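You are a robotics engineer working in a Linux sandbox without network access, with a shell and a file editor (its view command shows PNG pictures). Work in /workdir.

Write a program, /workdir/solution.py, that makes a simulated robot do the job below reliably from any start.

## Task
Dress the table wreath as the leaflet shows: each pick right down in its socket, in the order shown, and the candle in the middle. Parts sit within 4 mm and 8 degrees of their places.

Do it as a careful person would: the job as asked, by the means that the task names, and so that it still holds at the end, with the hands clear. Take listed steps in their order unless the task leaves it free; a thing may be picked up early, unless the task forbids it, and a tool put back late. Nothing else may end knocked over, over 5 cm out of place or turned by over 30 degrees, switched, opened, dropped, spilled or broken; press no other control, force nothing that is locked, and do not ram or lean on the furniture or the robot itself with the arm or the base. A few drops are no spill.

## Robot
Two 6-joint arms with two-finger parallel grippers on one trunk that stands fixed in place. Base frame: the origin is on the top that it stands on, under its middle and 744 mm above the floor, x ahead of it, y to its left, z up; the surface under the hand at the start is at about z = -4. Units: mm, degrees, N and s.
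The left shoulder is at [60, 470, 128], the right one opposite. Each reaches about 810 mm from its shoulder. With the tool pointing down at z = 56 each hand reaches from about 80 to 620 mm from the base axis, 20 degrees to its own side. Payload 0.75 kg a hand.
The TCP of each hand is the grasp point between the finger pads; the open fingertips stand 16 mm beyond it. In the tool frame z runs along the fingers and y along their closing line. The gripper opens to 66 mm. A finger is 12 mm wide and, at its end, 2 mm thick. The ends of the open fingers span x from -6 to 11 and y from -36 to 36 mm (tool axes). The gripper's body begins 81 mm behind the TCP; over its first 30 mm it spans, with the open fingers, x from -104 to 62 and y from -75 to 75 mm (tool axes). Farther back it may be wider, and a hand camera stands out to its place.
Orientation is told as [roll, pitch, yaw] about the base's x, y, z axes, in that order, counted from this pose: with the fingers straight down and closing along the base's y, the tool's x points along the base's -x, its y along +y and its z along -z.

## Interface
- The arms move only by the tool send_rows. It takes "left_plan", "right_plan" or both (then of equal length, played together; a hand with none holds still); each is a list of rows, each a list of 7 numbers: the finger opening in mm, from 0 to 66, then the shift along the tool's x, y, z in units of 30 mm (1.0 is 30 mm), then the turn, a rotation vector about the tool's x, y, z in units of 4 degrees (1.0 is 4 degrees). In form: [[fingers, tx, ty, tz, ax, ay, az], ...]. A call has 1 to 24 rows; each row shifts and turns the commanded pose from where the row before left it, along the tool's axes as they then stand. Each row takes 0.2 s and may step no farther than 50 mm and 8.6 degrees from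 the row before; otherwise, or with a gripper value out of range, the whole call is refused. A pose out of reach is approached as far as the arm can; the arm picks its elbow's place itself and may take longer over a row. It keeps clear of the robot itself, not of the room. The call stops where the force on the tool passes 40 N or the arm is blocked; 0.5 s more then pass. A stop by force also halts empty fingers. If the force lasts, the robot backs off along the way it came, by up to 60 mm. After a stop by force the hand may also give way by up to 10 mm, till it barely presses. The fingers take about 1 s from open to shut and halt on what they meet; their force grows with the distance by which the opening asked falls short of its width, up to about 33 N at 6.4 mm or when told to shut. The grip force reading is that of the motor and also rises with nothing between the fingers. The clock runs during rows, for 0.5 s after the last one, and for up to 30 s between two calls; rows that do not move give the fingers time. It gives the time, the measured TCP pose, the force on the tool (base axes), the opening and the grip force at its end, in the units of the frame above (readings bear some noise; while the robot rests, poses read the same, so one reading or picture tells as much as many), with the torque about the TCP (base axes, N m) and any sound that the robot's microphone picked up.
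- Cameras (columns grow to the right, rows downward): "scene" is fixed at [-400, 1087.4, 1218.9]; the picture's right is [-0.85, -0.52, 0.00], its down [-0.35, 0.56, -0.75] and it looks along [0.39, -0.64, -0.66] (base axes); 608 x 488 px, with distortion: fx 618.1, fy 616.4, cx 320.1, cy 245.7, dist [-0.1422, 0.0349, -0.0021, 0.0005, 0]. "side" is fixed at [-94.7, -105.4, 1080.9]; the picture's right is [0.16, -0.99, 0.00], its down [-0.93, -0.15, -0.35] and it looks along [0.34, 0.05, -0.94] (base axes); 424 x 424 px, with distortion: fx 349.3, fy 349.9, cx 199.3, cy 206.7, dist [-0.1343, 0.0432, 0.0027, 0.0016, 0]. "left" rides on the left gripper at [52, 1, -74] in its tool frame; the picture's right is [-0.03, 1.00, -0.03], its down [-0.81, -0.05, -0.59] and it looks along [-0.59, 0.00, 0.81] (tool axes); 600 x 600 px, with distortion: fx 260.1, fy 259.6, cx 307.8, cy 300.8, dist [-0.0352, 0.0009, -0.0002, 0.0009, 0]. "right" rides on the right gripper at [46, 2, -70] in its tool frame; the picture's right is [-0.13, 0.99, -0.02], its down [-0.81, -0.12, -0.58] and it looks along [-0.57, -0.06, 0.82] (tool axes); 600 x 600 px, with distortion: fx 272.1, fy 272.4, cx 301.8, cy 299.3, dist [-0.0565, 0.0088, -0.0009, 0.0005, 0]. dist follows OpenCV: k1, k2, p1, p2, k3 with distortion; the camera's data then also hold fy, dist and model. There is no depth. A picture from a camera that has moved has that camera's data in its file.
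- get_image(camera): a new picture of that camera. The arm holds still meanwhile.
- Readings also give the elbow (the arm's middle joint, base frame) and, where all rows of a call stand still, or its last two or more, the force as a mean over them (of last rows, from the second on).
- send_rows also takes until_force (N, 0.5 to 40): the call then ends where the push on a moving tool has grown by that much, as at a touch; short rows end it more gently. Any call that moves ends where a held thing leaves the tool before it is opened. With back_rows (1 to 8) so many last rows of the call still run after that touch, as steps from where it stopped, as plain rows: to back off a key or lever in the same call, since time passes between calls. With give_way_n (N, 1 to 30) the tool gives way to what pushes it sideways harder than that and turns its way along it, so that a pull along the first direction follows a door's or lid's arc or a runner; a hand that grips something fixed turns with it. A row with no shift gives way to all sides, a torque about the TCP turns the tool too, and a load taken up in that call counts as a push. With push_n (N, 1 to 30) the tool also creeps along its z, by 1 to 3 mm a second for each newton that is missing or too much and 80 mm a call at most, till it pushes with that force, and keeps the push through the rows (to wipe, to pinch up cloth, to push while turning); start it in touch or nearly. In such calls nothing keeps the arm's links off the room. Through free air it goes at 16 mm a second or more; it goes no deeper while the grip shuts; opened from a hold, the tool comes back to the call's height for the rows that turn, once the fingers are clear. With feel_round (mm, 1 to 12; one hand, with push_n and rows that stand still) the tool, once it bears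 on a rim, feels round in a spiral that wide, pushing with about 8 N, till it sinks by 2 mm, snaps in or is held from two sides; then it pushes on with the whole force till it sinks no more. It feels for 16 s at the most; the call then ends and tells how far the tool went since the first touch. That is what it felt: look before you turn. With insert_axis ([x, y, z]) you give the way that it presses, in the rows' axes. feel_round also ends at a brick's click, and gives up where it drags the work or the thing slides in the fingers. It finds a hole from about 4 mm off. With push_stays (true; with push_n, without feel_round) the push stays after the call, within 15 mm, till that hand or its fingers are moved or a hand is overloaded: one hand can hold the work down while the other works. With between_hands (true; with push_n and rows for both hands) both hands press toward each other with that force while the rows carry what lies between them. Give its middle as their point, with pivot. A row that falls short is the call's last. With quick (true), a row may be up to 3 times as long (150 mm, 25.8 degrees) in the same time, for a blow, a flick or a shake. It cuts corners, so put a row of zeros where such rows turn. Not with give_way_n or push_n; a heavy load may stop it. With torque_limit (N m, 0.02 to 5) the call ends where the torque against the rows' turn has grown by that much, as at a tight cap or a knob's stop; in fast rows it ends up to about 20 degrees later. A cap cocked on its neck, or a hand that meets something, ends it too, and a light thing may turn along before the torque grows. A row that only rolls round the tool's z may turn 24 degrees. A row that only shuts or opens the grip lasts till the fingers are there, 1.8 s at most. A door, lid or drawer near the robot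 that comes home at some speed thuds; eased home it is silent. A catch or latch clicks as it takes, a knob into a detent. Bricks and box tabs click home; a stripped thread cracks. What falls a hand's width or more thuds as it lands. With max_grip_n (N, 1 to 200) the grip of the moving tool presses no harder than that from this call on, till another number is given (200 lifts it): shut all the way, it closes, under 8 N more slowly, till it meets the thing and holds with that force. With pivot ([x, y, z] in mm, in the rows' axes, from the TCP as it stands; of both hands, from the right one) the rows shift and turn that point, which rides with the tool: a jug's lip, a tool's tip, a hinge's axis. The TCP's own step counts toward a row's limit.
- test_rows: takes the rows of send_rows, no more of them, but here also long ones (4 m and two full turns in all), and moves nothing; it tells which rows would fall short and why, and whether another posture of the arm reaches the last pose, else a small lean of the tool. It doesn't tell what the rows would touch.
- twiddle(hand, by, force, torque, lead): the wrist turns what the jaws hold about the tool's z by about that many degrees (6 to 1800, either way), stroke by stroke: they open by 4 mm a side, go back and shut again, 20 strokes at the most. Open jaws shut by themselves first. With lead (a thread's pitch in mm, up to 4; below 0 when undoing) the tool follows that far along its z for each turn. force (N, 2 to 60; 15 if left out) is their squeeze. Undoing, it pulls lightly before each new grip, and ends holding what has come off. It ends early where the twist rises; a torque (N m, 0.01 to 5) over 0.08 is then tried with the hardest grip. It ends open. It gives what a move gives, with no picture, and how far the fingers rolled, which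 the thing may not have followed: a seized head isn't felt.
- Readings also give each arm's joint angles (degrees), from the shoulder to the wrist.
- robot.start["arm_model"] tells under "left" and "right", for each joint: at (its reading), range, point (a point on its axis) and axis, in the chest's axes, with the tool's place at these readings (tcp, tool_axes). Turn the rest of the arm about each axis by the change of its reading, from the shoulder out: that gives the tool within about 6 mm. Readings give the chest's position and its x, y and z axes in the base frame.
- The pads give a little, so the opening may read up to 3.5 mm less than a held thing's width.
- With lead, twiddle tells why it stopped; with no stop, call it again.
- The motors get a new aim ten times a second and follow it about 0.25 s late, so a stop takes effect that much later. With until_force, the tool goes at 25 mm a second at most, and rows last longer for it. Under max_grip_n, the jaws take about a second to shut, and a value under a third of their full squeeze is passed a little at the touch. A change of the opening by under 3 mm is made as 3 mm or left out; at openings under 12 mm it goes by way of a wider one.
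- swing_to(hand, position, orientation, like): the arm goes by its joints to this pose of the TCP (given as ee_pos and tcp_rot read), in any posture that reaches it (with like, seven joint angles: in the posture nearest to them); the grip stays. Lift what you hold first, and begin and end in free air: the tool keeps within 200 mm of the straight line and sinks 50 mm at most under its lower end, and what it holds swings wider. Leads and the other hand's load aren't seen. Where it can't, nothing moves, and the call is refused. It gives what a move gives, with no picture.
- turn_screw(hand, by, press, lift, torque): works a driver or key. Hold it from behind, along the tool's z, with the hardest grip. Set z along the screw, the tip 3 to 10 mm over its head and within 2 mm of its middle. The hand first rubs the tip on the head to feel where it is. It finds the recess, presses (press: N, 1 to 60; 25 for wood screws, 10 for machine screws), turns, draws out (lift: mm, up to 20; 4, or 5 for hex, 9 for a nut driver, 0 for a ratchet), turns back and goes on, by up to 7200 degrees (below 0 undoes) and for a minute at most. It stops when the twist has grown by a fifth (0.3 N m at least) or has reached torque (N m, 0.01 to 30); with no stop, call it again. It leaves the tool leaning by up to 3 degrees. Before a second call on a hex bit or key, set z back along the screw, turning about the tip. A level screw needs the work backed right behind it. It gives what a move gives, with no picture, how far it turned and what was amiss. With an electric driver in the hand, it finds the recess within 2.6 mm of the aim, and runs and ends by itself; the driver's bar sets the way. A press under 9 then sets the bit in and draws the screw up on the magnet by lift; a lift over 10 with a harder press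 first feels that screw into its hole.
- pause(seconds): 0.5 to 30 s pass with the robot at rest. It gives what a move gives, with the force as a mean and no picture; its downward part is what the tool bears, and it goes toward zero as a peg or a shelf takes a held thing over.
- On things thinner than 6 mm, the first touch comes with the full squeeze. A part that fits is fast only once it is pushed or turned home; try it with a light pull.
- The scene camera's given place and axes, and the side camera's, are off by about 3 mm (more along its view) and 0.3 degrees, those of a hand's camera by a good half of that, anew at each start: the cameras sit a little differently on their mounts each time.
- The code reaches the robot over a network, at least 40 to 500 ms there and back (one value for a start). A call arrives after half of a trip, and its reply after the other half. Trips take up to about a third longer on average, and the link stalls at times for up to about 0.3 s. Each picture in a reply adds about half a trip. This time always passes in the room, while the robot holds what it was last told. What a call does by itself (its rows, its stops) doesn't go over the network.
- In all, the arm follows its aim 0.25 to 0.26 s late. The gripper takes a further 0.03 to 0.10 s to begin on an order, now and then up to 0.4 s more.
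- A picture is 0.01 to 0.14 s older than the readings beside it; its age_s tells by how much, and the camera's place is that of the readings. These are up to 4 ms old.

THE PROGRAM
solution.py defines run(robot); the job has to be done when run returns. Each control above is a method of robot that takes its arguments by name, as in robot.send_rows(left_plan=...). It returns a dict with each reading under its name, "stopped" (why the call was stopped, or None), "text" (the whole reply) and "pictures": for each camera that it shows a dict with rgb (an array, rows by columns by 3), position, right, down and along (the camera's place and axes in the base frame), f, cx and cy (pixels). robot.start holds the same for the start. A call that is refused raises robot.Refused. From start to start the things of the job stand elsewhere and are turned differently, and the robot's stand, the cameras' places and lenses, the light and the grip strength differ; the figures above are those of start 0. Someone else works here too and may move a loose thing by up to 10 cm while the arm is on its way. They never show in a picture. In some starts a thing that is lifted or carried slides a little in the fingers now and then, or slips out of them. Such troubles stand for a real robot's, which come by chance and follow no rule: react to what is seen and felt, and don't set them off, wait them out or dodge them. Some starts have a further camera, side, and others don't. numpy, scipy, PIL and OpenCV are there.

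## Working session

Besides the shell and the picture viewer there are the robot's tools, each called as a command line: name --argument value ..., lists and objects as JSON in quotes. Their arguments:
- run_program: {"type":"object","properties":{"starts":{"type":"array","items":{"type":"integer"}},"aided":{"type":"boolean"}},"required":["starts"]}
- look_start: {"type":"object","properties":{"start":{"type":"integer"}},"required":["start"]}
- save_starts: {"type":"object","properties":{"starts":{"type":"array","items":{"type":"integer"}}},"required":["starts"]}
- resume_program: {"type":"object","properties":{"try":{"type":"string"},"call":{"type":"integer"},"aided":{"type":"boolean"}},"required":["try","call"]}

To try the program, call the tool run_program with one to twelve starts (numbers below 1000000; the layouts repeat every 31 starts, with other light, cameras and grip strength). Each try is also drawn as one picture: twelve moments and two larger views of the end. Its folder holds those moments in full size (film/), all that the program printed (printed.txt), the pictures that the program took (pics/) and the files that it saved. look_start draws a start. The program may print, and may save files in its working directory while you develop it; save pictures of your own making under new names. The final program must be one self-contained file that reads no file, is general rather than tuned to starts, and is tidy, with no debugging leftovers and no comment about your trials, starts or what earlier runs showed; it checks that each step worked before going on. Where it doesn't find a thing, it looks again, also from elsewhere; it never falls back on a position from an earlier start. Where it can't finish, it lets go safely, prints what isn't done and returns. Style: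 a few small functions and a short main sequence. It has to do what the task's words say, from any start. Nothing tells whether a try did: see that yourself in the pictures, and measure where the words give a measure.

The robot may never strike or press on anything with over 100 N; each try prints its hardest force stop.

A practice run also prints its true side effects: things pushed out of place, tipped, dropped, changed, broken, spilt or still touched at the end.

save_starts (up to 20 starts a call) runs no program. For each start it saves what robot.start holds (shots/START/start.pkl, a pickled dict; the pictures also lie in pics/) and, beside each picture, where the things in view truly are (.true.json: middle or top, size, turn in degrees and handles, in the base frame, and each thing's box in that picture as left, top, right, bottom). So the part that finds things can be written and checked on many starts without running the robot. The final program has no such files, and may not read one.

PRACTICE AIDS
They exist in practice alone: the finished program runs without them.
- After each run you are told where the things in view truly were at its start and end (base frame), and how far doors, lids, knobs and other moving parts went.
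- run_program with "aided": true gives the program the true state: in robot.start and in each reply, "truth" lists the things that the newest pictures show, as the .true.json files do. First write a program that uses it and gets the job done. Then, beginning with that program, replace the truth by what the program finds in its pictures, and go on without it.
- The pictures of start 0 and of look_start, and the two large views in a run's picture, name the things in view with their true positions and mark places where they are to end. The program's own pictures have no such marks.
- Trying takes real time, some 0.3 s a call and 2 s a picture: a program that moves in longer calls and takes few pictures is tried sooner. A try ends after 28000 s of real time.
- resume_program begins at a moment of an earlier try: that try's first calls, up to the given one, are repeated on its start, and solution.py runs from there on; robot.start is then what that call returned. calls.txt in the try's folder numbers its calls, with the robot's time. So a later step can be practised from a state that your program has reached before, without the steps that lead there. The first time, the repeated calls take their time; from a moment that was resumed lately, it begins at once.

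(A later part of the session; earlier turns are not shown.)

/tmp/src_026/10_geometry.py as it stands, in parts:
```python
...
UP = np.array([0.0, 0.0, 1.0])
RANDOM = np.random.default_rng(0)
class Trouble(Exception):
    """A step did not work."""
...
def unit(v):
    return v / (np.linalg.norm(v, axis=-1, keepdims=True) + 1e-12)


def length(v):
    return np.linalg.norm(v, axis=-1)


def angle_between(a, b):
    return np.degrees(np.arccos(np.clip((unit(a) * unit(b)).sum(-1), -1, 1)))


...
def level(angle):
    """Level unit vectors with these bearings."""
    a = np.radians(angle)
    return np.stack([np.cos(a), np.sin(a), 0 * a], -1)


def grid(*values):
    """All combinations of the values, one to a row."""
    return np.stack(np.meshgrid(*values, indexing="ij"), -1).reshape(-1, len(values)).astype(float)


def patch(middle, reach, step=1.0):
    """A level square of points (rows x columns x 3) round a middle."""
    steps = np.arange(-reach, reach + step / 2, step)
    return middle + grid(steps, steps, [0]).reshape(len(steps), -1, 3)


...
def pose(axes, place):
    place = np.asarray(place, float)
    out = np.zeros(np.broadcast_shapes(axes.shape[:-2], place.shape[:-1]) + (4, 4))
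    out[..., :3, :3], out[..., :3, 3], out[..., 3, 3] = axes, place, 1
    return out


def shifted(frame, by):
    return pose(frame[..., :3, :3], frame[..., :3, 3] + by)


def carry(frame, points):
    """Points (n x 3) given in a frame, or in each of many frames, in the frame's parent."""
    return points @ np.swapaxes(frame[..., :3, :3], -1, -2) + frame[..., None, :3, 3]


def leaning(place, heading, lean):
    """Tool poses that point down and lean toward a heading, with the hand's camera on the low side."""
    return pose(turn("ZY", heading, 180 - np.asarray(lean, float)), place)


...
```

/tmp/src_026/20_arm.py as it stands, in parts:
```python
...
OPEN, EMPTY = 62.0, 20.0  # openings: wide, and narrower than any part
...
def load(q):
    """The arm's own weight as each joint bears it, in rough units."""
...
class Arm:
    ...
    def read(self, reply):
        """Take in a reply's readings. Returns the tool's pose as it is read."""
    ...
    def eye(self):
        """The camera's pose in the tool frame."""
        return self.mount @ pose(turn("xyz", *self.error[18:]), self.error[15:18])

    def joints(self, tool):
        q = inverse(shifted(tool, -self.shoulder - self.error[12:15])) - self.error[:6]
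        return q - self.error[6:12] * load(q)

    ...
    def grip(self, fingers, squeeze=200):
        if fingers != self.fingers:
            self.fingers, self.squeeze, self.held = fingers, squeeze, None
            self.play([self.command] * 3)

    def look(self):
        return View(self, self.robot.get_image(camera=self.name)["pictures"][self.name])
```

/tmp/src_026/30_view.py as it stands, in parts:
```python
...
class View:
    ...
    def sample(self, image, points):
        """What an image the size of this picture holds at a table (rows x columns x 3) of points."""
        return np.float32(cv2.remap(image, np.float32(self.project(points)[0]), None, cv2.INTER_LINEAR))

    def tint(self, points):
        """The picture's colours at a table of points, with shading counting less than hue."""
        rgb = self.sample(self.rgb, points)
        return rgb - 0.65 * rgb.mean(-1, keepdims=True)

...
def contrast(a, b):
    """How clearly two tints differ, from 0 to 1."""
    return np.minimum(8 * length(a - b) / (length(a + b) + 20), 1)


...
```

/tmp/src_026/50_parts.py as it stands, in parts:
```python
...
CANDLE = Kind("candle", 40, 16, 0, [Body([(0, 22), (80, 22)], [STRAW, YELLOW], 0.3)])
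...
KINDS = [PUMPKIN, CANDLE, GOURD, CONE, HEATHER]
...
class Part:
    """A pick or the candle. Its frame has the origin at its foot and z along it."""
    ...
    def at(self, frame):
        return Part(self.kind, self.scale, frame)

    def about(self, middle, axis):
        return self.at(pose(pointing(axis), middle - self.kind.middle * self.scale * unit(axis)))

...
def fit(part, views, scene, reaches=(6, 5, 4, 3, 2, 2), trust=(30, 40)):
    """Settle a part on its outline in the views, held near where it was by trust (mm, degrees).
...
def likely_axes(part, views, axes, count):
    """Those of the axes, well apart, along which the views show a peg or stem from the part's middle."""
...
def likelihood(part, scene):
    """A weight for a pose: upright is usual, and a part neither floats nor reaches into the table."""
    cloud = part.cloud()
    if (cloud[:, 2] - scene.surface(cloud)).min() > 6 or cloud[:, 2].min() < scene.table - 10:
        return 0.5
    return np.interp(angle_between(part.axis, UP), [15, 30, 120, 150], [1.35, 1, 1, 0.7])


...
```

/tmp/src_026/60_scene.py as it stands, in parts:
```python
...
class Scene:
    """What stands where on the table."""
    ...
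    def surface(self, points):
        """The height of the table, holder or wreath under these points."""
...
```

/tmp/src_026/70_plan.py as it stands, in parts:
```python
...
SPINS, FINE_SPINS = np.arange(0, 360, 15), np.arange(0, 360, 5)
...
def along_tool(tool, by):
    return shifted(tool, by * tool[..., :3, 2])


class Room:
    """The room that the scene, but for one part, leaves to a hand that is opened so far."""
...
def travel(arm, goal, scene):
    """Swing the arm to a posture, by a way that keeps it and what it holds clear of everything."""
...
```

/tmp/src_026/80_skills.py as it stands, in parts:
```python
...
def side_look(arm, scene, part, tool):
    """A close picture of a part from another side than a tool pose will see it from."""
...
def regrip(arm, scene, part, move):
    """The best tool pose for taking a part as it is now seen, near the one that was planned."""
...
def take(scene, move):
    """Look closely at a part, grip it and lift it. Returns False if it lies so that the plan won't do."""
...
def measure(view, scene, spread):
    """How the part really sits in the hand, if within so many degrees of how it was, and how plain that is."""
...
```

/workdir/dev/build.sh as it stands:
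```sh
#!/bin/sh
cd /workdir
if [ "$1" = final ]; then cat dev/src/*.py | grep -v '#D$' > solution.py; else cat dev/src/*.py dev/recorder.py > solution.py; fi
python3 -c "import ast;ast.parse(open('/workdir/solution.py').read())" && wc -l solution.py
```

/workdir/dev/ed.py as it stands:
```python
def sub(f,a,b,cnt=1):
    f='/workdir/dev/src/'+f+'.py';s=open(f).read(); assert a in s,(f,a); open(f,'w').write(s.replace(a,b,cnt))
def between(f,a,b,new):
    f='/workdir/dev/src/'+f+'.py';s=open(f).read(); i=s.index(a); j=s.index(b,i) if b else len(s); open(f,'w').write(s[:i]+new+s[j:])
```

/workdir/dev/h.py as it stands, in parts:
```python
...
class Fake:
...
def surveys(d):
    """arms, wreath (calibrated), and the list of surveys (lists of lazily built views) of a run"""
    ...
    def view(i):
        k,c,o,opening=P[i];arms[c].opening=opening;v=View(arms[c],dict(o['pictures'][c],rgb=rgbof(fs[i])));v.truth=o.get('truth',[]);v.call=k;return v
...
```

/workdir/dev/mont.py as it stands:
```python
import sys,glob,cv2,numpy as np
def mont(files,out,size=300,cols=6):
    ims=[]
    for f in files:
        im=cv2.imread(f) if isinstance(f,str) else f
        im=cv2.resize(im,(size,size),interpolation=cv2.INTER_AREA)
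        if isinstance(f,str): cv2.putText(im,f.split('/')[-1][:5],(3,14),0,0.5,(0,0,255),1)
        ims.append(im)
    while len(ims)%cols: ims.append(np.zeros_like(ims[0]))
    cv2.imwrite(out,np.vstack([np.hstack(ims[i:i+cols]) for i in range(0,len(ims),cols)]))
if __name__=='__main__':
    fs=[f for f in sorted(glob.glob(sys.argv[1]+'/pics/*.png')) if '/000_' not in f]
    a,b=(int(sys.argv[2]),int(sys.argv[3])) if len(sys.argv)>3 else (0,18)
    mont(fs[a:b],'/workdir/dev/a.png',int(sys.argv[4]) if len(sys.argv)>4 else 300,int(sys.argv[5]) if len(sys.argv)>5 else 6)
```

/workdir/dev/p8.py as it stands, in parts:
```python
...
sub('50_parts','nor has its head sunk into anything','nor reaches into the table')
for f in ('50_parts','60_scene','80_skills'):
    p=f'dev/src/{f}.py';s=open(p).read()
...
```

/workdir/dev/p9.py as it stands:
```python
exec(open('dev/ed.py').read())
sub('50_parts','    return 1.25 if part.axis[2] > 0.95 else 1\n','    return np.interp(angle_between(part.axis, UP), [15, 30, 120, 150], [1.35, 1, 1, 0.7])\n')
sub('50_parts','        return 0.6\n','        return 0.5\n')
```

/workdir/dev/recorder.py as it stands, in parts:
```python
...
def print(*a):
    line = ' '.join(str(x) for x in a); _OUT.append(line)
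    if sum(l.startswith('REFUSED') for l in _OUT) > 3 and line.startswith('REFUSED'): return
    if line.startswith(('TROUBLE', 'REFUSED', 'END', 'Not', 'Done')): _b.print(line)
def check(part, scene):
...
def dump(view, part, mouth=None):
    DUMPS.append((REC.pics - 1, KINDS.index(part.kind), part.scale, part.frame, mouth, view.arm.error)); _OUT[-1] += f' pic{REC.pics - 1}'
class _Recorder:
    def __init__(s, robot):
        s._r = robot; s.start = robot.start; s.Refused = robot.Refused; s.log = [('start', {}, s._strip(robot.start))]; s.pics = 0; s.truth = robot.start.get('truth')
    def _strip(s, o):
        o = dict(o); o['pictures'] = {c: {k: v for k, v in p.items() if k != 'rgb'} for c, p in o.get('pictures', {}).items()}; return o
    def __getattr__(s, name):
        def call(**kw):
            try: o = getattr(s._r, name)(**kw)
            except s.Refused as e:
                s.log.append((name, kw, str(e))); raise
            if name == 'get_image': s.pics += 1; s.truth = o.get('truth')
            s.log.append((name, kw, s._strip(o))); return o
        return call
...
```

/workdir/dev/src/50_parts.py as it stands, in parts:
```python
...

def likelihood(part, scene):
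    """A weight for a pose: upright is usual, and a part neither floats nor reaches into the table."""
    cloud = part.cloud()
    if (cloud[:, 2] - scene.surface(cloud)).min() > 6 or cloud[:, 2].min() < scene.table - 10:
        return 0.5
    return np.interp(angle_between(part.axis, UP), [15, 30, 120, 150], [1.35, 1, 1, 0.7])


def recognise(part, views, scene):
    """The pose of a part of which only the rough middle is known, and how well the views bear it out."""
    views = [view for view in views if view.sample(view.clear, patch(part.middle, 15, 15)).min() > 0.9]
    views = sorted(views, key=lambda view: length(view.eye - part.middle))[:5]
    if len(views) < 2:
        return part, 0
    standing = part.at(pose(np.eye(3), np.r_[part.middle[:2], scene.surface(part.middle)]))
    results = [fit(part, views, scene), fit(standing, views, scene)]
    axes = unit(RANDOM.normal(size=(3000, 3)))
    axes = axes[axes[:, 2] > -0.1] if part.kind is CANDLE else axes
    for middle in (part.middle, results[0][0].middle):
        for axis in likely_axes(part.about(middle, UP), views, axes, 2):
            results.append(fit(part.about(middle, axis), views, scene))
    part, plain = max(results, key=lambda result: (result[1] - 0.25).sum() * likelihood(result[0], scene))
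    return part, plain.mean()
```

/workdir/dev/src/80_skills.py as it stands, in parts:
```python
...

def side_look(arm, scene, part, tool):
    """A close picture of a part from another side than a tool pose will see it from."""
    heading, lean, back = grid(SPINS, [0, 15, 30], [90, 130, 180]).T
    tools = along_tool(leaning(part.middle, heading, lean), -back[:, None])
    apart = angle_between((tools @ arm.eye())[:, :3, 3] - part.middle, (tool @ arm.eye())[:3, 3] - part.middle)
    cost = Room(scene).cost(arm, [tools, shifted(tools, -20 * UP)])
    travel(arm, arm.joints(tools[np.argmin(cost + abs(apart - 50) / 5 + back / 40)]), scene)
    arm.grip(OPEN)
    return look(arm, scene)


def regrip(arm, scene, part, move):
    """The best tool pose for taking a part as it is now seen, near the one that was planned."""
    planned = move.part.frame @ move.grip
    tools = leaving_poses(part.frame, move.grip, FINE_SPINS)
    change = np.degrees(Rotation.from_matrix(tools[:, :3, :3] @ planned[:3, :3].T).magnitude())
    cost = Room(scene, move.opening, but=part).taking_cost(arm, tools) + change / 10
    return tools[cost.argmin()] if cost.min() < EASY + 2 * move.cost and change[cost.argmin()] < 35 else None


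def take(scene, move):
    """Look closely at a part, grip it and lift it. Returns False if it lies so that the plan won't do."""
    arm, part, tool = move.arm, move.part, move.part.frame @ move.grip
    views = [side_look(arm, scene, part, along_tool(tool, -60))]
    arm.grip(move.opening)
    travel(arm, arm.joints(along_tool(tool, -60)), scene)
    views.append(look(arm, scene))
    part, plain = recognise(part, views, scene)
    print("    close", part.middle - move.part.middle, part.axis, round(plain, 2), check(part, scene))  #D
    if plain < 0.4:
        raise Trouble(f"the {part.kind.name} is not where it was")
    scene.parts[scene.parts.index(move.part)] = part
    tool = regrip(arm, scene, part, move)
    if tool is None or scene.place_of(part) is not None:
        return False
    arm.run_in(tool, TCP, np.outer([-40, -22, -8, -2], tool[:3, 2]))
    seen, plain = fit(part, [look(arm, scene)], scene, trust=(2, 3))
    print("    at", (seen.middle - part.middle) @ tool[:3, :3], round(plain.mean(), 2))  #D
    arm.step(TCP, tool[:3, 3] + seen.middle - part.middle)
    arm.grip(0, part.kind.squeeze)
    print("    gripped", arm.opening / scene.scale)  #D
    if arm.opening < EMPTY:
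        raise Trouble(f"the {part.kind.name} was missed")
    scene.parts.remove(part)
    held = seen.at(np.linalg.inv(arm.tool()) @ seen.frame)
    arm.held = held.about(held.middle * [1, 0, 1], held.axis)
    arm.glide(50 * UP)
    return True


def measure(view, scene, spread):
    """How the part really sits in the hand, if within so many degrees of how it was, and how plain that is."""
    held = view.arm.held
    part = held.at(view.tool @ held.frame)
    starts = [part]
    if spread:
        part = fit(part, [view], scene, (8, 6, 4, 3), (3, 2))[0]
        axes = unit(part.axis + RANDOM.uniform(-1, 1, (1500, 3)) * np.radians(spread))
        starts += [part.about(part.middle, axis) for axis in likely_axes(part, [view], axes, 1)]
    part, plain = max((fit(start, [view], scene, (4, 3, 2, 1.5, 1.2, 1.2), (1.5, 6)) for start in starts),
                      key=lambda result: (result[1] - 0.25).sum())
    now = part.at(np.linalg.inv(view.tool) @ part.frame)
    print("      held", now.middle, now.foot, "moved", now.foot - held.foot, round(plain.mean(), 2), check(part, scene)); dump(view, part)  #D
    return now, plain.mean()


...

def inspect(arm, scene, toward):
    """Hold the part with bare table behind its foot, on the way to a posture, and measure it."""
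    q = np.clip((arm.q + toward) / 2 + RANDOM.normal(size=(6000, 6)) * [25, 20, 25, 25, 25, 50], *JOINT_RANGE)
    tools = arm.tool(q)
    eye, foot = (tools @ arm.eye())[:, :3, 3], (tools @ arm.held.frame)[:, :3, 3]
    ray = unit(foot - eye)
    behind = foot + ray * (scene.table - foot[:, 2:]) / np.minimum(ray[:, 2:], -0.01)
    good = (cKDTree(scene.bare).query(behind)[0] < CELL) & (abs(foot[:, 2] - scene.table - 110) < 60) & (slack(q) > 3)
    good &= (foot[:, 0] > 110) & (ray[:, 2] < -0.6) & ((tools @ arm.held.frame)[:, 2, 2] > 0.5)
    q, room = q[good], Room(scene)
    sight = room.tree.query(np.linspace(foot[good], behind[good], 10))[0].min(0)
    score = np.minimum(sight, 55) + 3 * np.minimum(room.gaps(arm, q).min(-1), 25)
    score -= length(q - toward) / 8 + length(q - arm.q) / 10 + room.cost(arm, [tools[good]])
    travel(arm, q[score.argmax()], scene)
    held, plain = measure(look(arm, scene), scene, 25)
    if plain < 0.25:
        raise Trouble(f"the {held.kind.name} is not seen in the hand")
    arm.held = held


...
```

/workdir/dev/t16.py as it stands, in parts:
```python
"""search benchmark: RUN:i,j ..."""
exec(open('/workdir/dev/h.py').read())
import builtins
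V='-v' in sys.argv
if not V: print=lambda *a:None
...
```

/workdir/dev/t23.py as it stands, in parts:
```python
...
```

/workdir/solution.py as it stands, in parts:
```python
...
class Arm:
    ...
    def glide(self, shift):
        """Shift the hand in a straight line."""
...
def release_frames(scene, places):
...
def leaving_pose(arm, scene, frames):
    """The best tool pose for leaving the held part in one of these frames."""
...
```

View /workdir/dev/a.png

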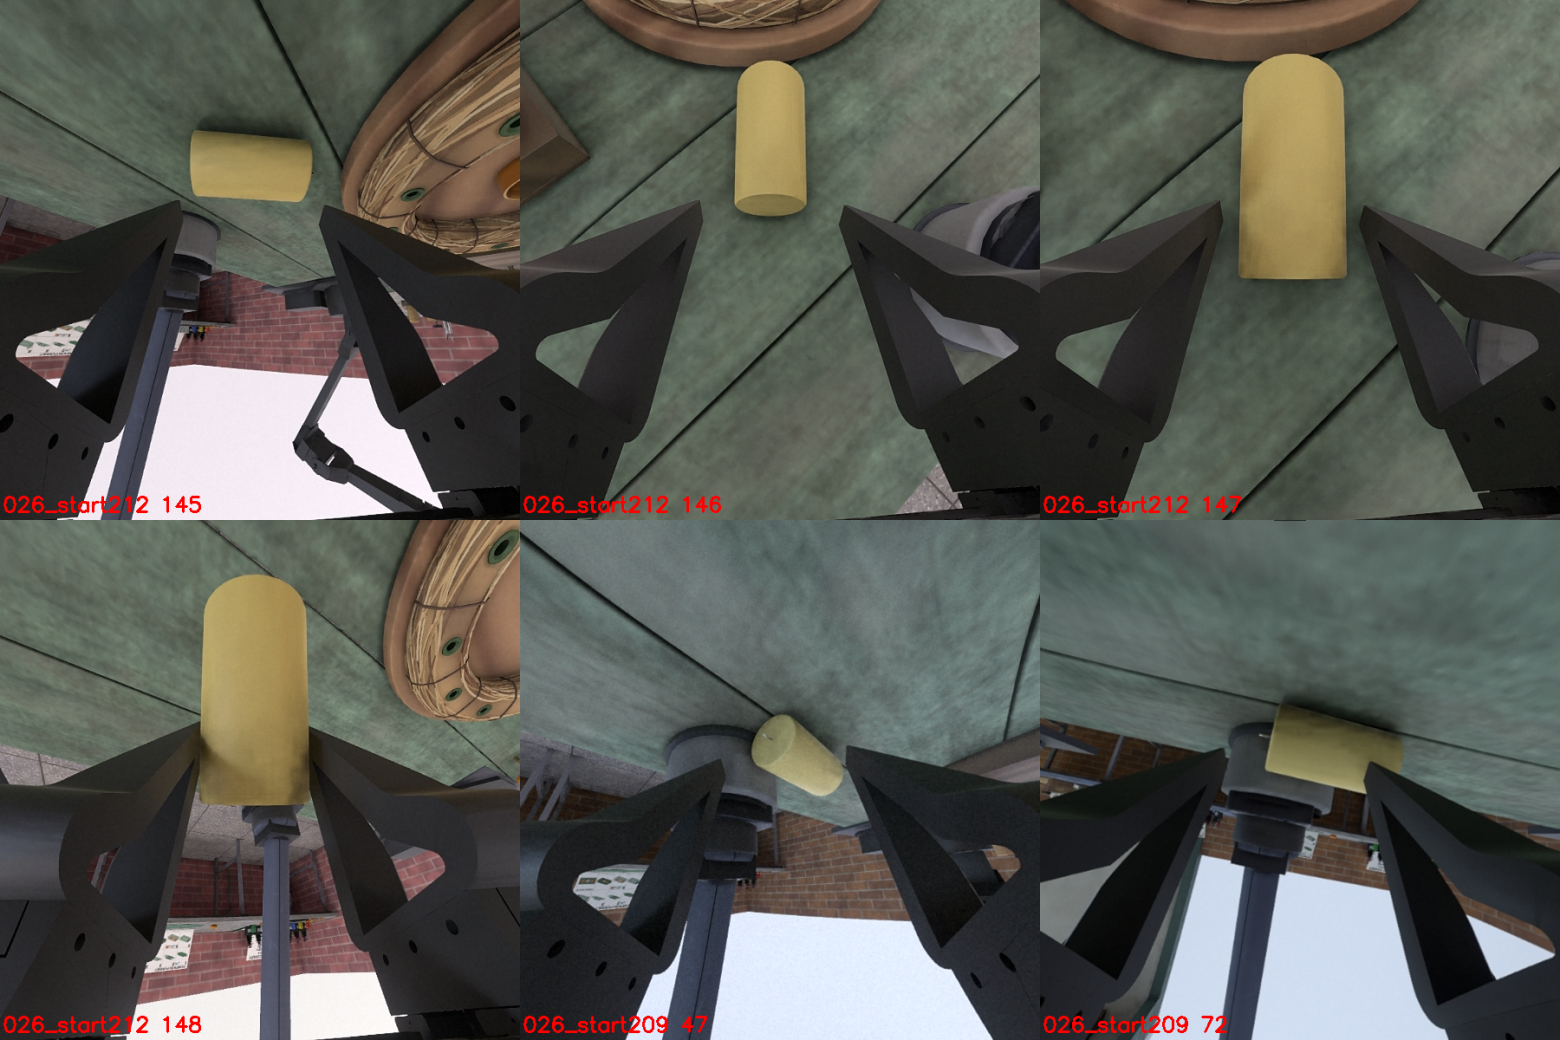

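```bash
cd /workdir && cat > /tmp/e.py <<'E'
exec(open('/workdir/dev/ed.py').read())
between('50_parts','def likelihood',None,'''def likelihood(part, scene):
    """A weight for a pose: upright is usual, and a part neither reaches into the table nor floats."""
    cloud = part.cloud()
    if cloud[:, 2].min() < scene.table - 10 or (cloud[:, 2] - scene.surface(cloud)).min() > 6:
        return 0.5
    return np.interp(angle_between(part.axis, UP), [15, 30, 120, 150], [1.35, 1, 1, 0.7])


def recognise(part, views, scene):
    """The pose of a part of which only the rough middle is known, and how well the views bear it out."""
    views = [view for view in views if view.sample(view.clear, patch(part.middle, 15, 15)).min() > 0.9]
    views = sorted(views, key=lambda view: length(view.eye - part.middle))[:5]
    if len(views) < 2:
        return part, 0
    standing = part.at(pose(np.eye(3), np.r_[part.middle[:2], scene.surface(part.middle)]))
    results = [fit(part, views, scene), fit(standing, views, scene)]
    if part.kind is CANDLE:
        for axis in level(np.arange(0, 180, 30)):
            results.append(fit(part.about(standing.foot + 22 * UP, axis), views, scene, (16, 16, 12, 9, 6, 4, 2, 2)))
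    else:
        axes = unit(RANDOM.normal(size=(3000, 3)))
        for middle in (part.middle, results[0][0].middle):
            for axis in likely_axes(part.about(middle, UP), views, axes, 2):
                results.append(fit(part.about(middle, axis), views, scene))
    part, plain = max(results, key=lambda result: (result[1] - 0.25).sum() * likelihood(result[0], scene))
    return part, plain.mean() * (part.middle[2] > scene.table + 4)


def wick_up(candle, view):
    """The candle the right way round, going by whether the end that a view shows has a wick."""
    axis = candle.axis * np.sign((view.eye - candle.middle) @ candle.axis)
    face = view.tint(carry(candle.about(candle.middle, axis).frame, candle.scale * patch(80 * UP, 9)))
    print("    wick", contrast(face, np.median(face, axis=(0, 1))).max())  #D
    return candle.about(candle.middle, axis if contrast(face, np.median(face, axis=(0, 1))).max() > 0.3 else -axis)
''')
E
python /tmp/e.py; export OMP_NUM_THREADS=1 OPENBLAS_NUM_THREADS=1; (python dev/t16.py -v 026_start209:1,2,3,4 026_start214:1,2 | grep -E "candle|^0" | cut -c1-230 > /tmp/a.txt &);  python dev/t16.py -v 026_start212:1,2,3,4,5 026_start214:3 026_start216:1| grep -E "candle|^0" | cut -c1-230; cat /tmp/a.txt
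```

```text
  found candle [([159.0, 42.0, 21.0], 92, 0.91)]
026_start212 25 t17 n13 placed 0
  found candle [([159.0, 43.0, 21.0], 91, 0.87)]
026_start212 49 t17 n13 placed 0
  found candle [([159.0, 42.0, 22.0], 91, 0.9)]
026_start212 73 t18 n13 placed 0
  found candle [([159.0, 42.0, 22.0], 90, 0.89)]
026_start212 97 t17 n13 placed 0
  found candle [([159.0, 42.0, 22.0], 90, 0.89)]
026_start212 123 t18 n13 placed 0
  found candle [([261.0, -63.0, 14.0], 88, 0.83)]
026_start214 73 t18 n13 placed 0
  found candle [([443.0, 234.0, 38.0], 1, 0.85)]
026_start216 25 t18 n13 placed 0
  found candle [([69.0, -38.0, 18.0], 96, 0.72)]
026_start209 25 t18 n13 placed 0
  found candle [([68.0, -38.0, 18.0], 93, 0.75)]
026_start209 49 t18 n13 placed 0
  found candle [([353.0, -2.0, 66.0], 2, 0.26), ([68.0, -39.0, 19.0], 89, 0.82)]
026_start209 73 t18 n13 placed 0
  found candle [([353.0, -2.0, 66.0], 1, 0.26), ([68.0, -38.0, 19.0], 90, 0.76)]
026_start209 97 t18 n13 placed 0
  found candle [([261.0, -63.0, 15.0], 89, 0.86)]
026_start214 25 t18 n13 placed 0
  found candle [([261.0, -63.0, 14.0], 90, 0.88)]
026_start214 49 t19 n13 placed 0
```

```bash
cd /workdir && cat > /tmp/e.py <<'E'
exec(open('/workdir/dev/ed.py').read())
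between('80_skills','def side_look','def regrip','''def side_look(arm, scene, part, direction):
    """A close picture of a part from well aside of a direction."""
    heading, lean, back = grid(SPINS, [0, 15, 30], [90, 130, 180]).T
    tools = along_tool(leaning(part.middle, heading, lean), -back[:, None])
    apart = angle_between((tools @ arm.eye())[:, :3, 3] - part.middle, direction)
    cost = Room(scene).cost(arm, [tools, shifted(tools, -20 * UP)])
    travel(arm, arm.joints(tools[np.argmin(cost + abs(apart - 50) / 5 + back / 40)]), scene)
    arm.grip(OPEN)
    return look(arm, scene)


def approach(scene, move):
    """Look closely at a part from two sides, ending just short of it. Returns the part as it is then seen."""
    arm, part, before = move.arm, move.part, along_tool(move.part.frame @ move.grip, -60)
    fallen = part.kind is CANDLE and part.axis[2] < 0.5
    aside = side_look(arm, scene, part, part.axis if fallen else (before @ arm.eye())[:3, 3] - part.middle)
    arm.grip(move.opening)
    travel(arm, arm.joints(before), scene)
    part, plain = recognise(part, [aside, look(arm, scene)], scene)
    print("    close", part.middle - move.part.middle, part.axis, round(plain, 2), check(part, scene))  #D
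    if plain < 0.4:
        raise Trouble(f"the {part.kind.name} is not where it was")
    return wick_up(part, aside) if fallen else part


''')
between('80_skills','def take(','    tool = regrip(','''def take(scene, move):
    """Grip a part and lift it. Returns False if, seen closely, it lies so that the plan won't do."""
    arm, part = move.arm, approach(scene, move)
    scene.parts[scene.parts.index(move.part)] = part
''')
between('80_skills','    starts = [part]','    part, plain = max(','''    starts = [part]
    for slide in (0, 9, 18) if spread else ():
        start = fit(part.about(part.middle - slide * part.axis, part.axis), [view], scene, (8, 6, 4, 3), (3, 2))[0]
        axes = unit(start.axis + RANDOM.uniform(-1, 1, (1500, 3)) * np.radians(spread))
        starts += [start] + [start.about(start.middle, axis) for axis in likely_axes(start, [view], axes, 1)]
''')
E
python /tmp/e.py; cat > dev/t34.py <<'E'
"""re-measure held parts: old result vs new"""
exec(open('/workdir/dev/t23.py').read())
P=builtins.print;check=lambda *a:'';dump=lambda *a:None
for d in sys.argv[1:]:
    arms,W,S,view=surveys(d);vs=[view(i) for i in range(22)]
    _s=search;search=lambda *a:[];sc=Scene(W,vs);search=_s
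    GL,D=pickle.load(open(f'/workdir/runs/{d}/dbg.pkl','rb'))
    txt=open(f'/workdir/runs/{d}/out.txt').read().split('\n')
    prev=None;n=0;t0=time.time()
    for i,k,scale,frame,mouth,err in D:
        if mouth is not None: continue
        j=[j for j,l in enumerate(txt) if l.endswith(f' pic{i}')][0]
        v=view(i);now=Part(KINDS[k],scale,np.linalg.inv(v.tool)@frame)
        if 'follow' not in txt[j-1] and 'step' not in txt[j-1]:
            v.arm.held=prev[1] if prev and i-prev[0]<=2 else now
            new,pl=measure(v,sc,25);n+=1
            if length(new.foot-now.foot)>1.0: P(d,i,now.kind.name,'old',now.middle,now.foot,txt[j].split()[-2],'new',new.middle,new.foot,round(pl,2))
        prev=(i,now)
    P(d,n,'measured',round(time.time()-t0),flush=True)
E
export OMP_NUM_THREADS=1 OPENBLAS_NUM_THREADS=1; (python dev/t34.py 025_start215 025_start209 025_start212 020_start113 > /tmp/a.txt 2>&1 &); python dev/t34.py 026_start214 025_start214 025_start216 025_start236 025_start241; cat /tmp/a.txt
```

```text
026_start214 100 candle old [11.18  0.46 19.15] [43.68 -3.3  38.48] 0.34 new [29.54 -2.09 26.41] [62.42 -5.96 45.06] 0.42
026_start214 153 candle old [12.04  0.66 17.27] [32.59  0.75 49.23] 0.51 new [18.66  0.67 27.82] [38.06  0.61 60.5 ] 0.74
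026_start214 156 candle old [13.59  0.7  16.75] [34.01  0.89 48.81] 0.52 new [19.49  0.72 27.56] [39.78  0.75 59.69] 0.82
026_start214 159 candle old [13.89  0.7  16.95] [35.58  0.6  48.16] 0.52 new [21.87  0.62 30.64] [42.88  0.49 62.31] 0.83
026_start214 162 candle old [15.41  0.39 18.94] [38.68 -0.19 48.98] 0.42 new [19.54  0.22 27.7 ] [39.24 -0.56 60.18] 0.86
026_start214 165 candle old [16.38  0.62 19.35] [38.95  0.51 49.93] 0.61 new [26.06  0.54 33.87] [47.62  0.35 65.17] 0.89
026_start214 8 measured 3
025_start214 45 pumpkin old [-1.54 -0.34  2.33] [21.02 -1.64 38.52] 0.67 new [-0.79 -0.24  0.25] [21.32 -1.55 36.72] 0.67
025_start214 89 pine cone old [0.71 0.98 0.82] [27.43  6.33 46.39] 0.77 new [-0.78  0.55  5.8 ] [26.73  6.51 50.82] 0.78
025_start214 102 pine cone old [ 0.81  0.74 -0.29] [29.7   2.14 44.24] 0.76 new [-1.12  0.53  4.47] [29.22  2.06 48.02] 0.75
025_start214 22 measured 12
025_start216 95 pine cone old [0.78 0.46 0.38] [32.   -0.69 43.22] 0.7 new [0.07 0.75 2.62] [31.78 -0.78 45.09] 0.7
025_start216 19 measured 11
025_start236 135 heather old [ 1.71  0.66 -0.64] [38.79  1.13 65.3 ] 0.65 new [ 2.86  0.74 -2.4 ] [38.76  1.17 64.19] 0.69
025_start236 18 measured 10
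025_start241 99 heather old [2.99 0.21 2.53] [43.35 -0.35 71.25] 0.56 new [3.8  0.07 3.41] [42.76 -0.43 72.94] 0.6
025_start241 15 measured 9
025_start215 39 pumpkin old [ 1.72  0.2  -0.04] [21.75  2.52 37.15] 0.67 new [0.3  0.38 1.85] [17.63  2.93 40.35] 0.74
025_start215 63 gourd old [ 0.87  0.19 -0.11] [22.4   1.65 37.36] 0.53 new [-0.09  0.41  2.23] [22.01  1.78 39.37] 0.62
025_start215 70 gourd old [1.15 0.03 2.  ] [25.1  -4.94 37.66] 0.47 new [0.25 0.1  3.88] [25.03 -5.14 38.93] 0.65
025_start215 77 pine cone old [ 0.65 -0.13  0.27] [31.52  3.56 42.76] 0.71 new [ 0.86 -0.38  0.33] [33.32  3.56 41.58] 0.7
025_start215 20 measured 11
025_start209 32 pumpkin old [0.79 0.57 0.73] [22.95 -0.01 37.04] 0.75 new [0.09 0.63 2.09] [22.53 -0.04 38.23] 0.74
025_start209 156 gourd old [2.04 0.51 0.91] [20.04 -0.29 40.49] 0.48 new [1.39 0.56 2.08] [19.77 -0.31 41.48] 0.63
025_start209 279 pine cone old [ 0.48  0.39 -0.58] [27.52  1.3  44.92] 0.8 new [-0.58  0.38  1.98] [27.17  1.2  47.05] 0.77
025_start209 286 pine cone old [ 1.1   0.36 -0.3 ] [41.57 -2.86 33.68] 0.74 new [0.53 0.18 2.33] [41.54 -3.02 35.66] 0.8
025_start209 19 measured 11
025_start212 119 heather old [ 1.65 -0.29  4.02] [50.7   0.75 59.5 ] 0.64 new [ 0.46 -0.12  7.37] [50.92  0.84 61.58] 0.69
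025_start212 17 measured 10
020_start113 105 heather old [ 0.95 -0.94 -3.03] [39.34 -2.61 69.94] 0.65 new [ 1.76 -1.09 -2.76] [37.03 -2.59 71.76] 0.7
020_start113 15 measured 9
```

```bash
cd /workdir && cat > /tmp/e.py <<'E'
exec(open('/workdir/dev/ed.py').read())
between('80_skills','def measure','def inspect','''def refine(view, scene, starts):
    """The best fit of the held part from these starts, in the tool frame, and how plain it is."""
    part, plain = max((fit(start, [view], scene, (4, 3, 2, 1.5, 1.2, 1.2), (1.5, 6)) for start in starts),
                      key=lambda result: (result[1] - 0.25).sum())
    return part.at(np.linalg.inv(view.tool) @ part.frame), plain.mean()


def measure(view, scene, held):
    """How a part now sits in the hand, where it may have swung or slid down, and how plain that is."""
    results = []
    for slide in (0, 9, 18):
        part = held.at(view.tool @ shifted(held.frame, -slide * held.axis))
        rough = fit(part, [view], scene, (8, 6, 4, 3), (3, 2))[0]
        axis, = likely_axes(rough, [view], unit(rough.axis + RANDOM.uniform(-0.44, 0.44, (1500, 3))), 1)
        results.append(refine(view, scene, [part, rough.about(rough.middle, axis)]))
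    return max(results, key=lambda result: result[1] + 0.12 * (result is results[0]))


def has_slid(view, scene, doubt):
    held = view.arm.held
    now, plain = refine(view, scene, [held.at(view.tool @ held.frame)])
    note_held(view, now, plain)  #D
    return plain < doubt or length(now.middle - held.middle) > 2 or length(now.foot - held.foot) > 6


''')
sub('80_skills','''    held, plain = measure(look(arm, scene), scene, 25)
''','''    held, plain = measure(look(arm, scene), scene, arm.held)
''')
s=open('/workdir/dev/recorder.py').read()
s=s.replace("class _Recorder:","""def note_held(view, now, plain):
    print("      held", now.middle, now.foot, "moved", now.foot - view.arm.held.foot, round(plain, 2)); dump(view, now.at(view.tool @ now.frame))
_measure = measure
def measure(view, scene, held):
    r = _measure(view, scene, held); note_held(view, *r); return r
class _Recorder:""")
open('/workdir/dev/recorder.py','w').write(s)
E
python /tmp/e.py; sed -i 's/measure(v,sc,25)/measure(v,sc,v.arm.held)/' dev/t34.py
export OMP_NUM_THREADS=1 OPENBLAS_NUM_THREADS=1; (python dev/t34.py 025_start215 025_start209 025_start212 020_start113 > /tmp/a.txt 2>&1 &); python dev/t34.py 026_start214 025_start214 025_start216 025_start236 025_start241; cat /tmp/a.txt
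cat > dev/t35.py <<'E'
exec(open('/workdir/dev/h.py').read())
for d,ix,mid,ax in (('026_start212',(47,48,71,72,95,96,119,120,121,122,145,146),(159,42,22),(-.7,.7,0)),('026_start209',(47,48,71,72,95,96),(68,-38,19),(0.2,1,0)),('026_start214',(48,71,72,95,96),(261,-63,14),(-.2,1,0))):
    arms,W,S,view=surveys(d);vs=[view(i) for i in range(22)]
    _s=search;search=lambda *a:[];sc=Scene(W,vs);search=_s
    p=Part(CANDLE,W.scale,np.eye(4)).about(np.array(mid),np.array(ax));vs=[view(i) for i in ix]
    p,pl=recognise(p,vs,sc);print(d,p.middle,p.axis,pl)
    for i,v in zip(ix,vs):
        print(i,round(angle_between(v.eye-p.middle,p.axis)),round(length(v.eye-p.middle)),end='');wick_up(p,v)
E
python dev/t35.py
```

```text
026_start214 100 candle old [11.18  0.46 19.15] [43.68 -3.3  38.48] 0.34 new [11.76 -0.29 16.29] [48.1  -5.38 26.19] 0.38
026_start214 153 candle old [12.04  0.66 17.27] [32.59  0.75 49.23] 0.51 new [18.72  0.68 27.7 ] [38.06  0.62 60.42] 0.75
026_start214 156 candle old [13.59  0.7  16.75] [34.01  0.89 48.81] 0.52 new [19.67  0.73 27.26] [39.72  0.77 59.55] 0.82
026_start214 159 candle old [13.89  0.7  16.95] [35.58  0.6  48.16] 0.52 new [22.22  0.64 30.41] [42.83  0.45 62.35] 0.87
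026_start214 162 candle old [15.41  0.39 18.94] [38.68 -0.19 48.98] 0.42 new [19.84  0.22 27.4 ] [39.21 -0.55 60.09] 0.88
026_start214 165 candle old [16.38  0.62 19.35] [38.95  0.51 49.93] 0.61 new [26.17  0.54 33.84] [47.62  0.34 65.22] 0.89
026_start214 8 measured 3
025_start214 22 measured 12
025_start216 19 measured 11
025_start236 135 heather old [ 1.71  0.66 -0.64] [38.79  1.13 65.3 ] 0.65 new [ 2.86  0.74 -2.4 ] [38.76  1.17 64.19] 0.69
025_start236 18 measured 10
025_start241 15 measured 9
025_start215 39 pumpkin old [ 1.72  0.2  -0.04] [21.75  2.52 37.15] 0.67 new [0.3  0.37 1.85] [17.63  2.93 40.36] 0.74
025_start215 63 gourd old [ 0.87  0.19 -0.11] [22.4   1.65 37.36] 0.53 new [-0.09  0.41  2.23] [22.01  1.78 39.37] 0.62
025_start215 70 gourd old [1.15 0.03 2.  ] [25.1  -4.94 37.66] 0.47 new [0.06 0.12 4.03] [25.39 -5.14 38.68] 0.64
025_start215 77 pine cone old [ 0.65 -0.13  0.27] [31.52  3.56 42.76] 0.71 new [ 0.86 -0.38  0.33] [33.32  3.56 41.58] 0.7
025_start215 20 measured 11
025_start209 19 measured 11
025_start212 119 heather old [ 1.65 -0.29  4.02] [50.7   0.75 59.5 ] 0.64 new [ 0.46 -0.13  7.38] [50.92  0.84 61.57] 0.69
025_start212 17 measured 9
020_start113 105 heather old [ 0.95 -0.94 -3.03] [39.34 -2.61 69.94] 0.65 new [ 1.8  -1.12 -2.61] [36.89 -2.58 72.01] 0.69
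020_start113 15 measured 9
  white [0.13 0.11 0.74]
026_start212 [159.8   42.24  20.91] [-0.67  0.75 -0.01] 0.8879930559131834
47 65 146    wick 0.2624851
48 84 138    wick 0.37993982
71 127 153    wick 1.0
72 82 134    wick 0.33330065
95 90 144    wick 0.53830665
96 75 137    wick 0.5550696
119 139 157    wick 1.0
120 96 139    wick 0.2111129
121 98 158    wick 1.0
122 91 139    wick 0.35191473
145 86 169    wick 0.75794005
146 58 152    wick 0.19760588
  white [0.1  0.08 0.42]
026_start209 [ 68.54 -38.84  17.06] [0.21 0.98 0.01] 0.7466816382926468
47 42 169    wick 1.0
48 89 144    wick 1.0
71 40 171    wick 1.0
72 76 147    wick 1.0
95 52 166    wick 1.0
96 109 137    wick 0.2651057
  white [0.11 0.18 0.47]
026_start214 [260.5  -63.58  14.86] [-0.16  0.99  0.  ] 0.8685062709938577
48 36 327    wick 1.0
71 59 160    wick 1.0
72 54 157    wick 1.0
95 57 165    wick 1.0
96 95 137    wick 0.12827066
```

```bash
cd /workdir && sed -i 's/axis=(0, 1))).max() > 0.3 else/axis=(0, 1))).max() > 0.55 else/' dev/src/50_parts.py && cat > dev/exp_drop.py <<'E'

_rng = np.random.default_rng(int(_time.time() * 1000) % 100000)
_when = set(_rng.choice(13, 3, replace=False).tolist()); _count = [-1]
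_put_in = put_in
def put_in(arm, scene, place):
    _count[0] += 1
    if _count[0] in _when:
        goal = release_frames(scene, [place]); tool = leaving_pose(arm, scene, goal)
        travel(arm, arm.joints(shifted(tool, 60 * UP)), scene)
        arm.glide(np.r_[_rng.uniform(-25, 25, 2), 10])
        held = arm.held; print("TROUBLE dropping", held.kind.name)
        arm.grip(min(arm.opening + 14, OPEN)); arm.grip(0, 14); arm.held = held
        raise Trouble("dropped on purpose")
    return _put_in(arm, scene, place)
_survey, _n = survey, []
class _Enough(Exception): pass
def survey(arms, before):
    _n.append(1)
    if len(_n) > 10: raise _Enough()
    return _survey(arms, before)
_run2 = run
def run(robot):
    try: _run2(robot)
    except _Enough: print("END experiment's limit of surveys")
E
sh dev/build.sh; cat dev/exp_drop.py >> solution.py
```

```text
1305 solution.py
```

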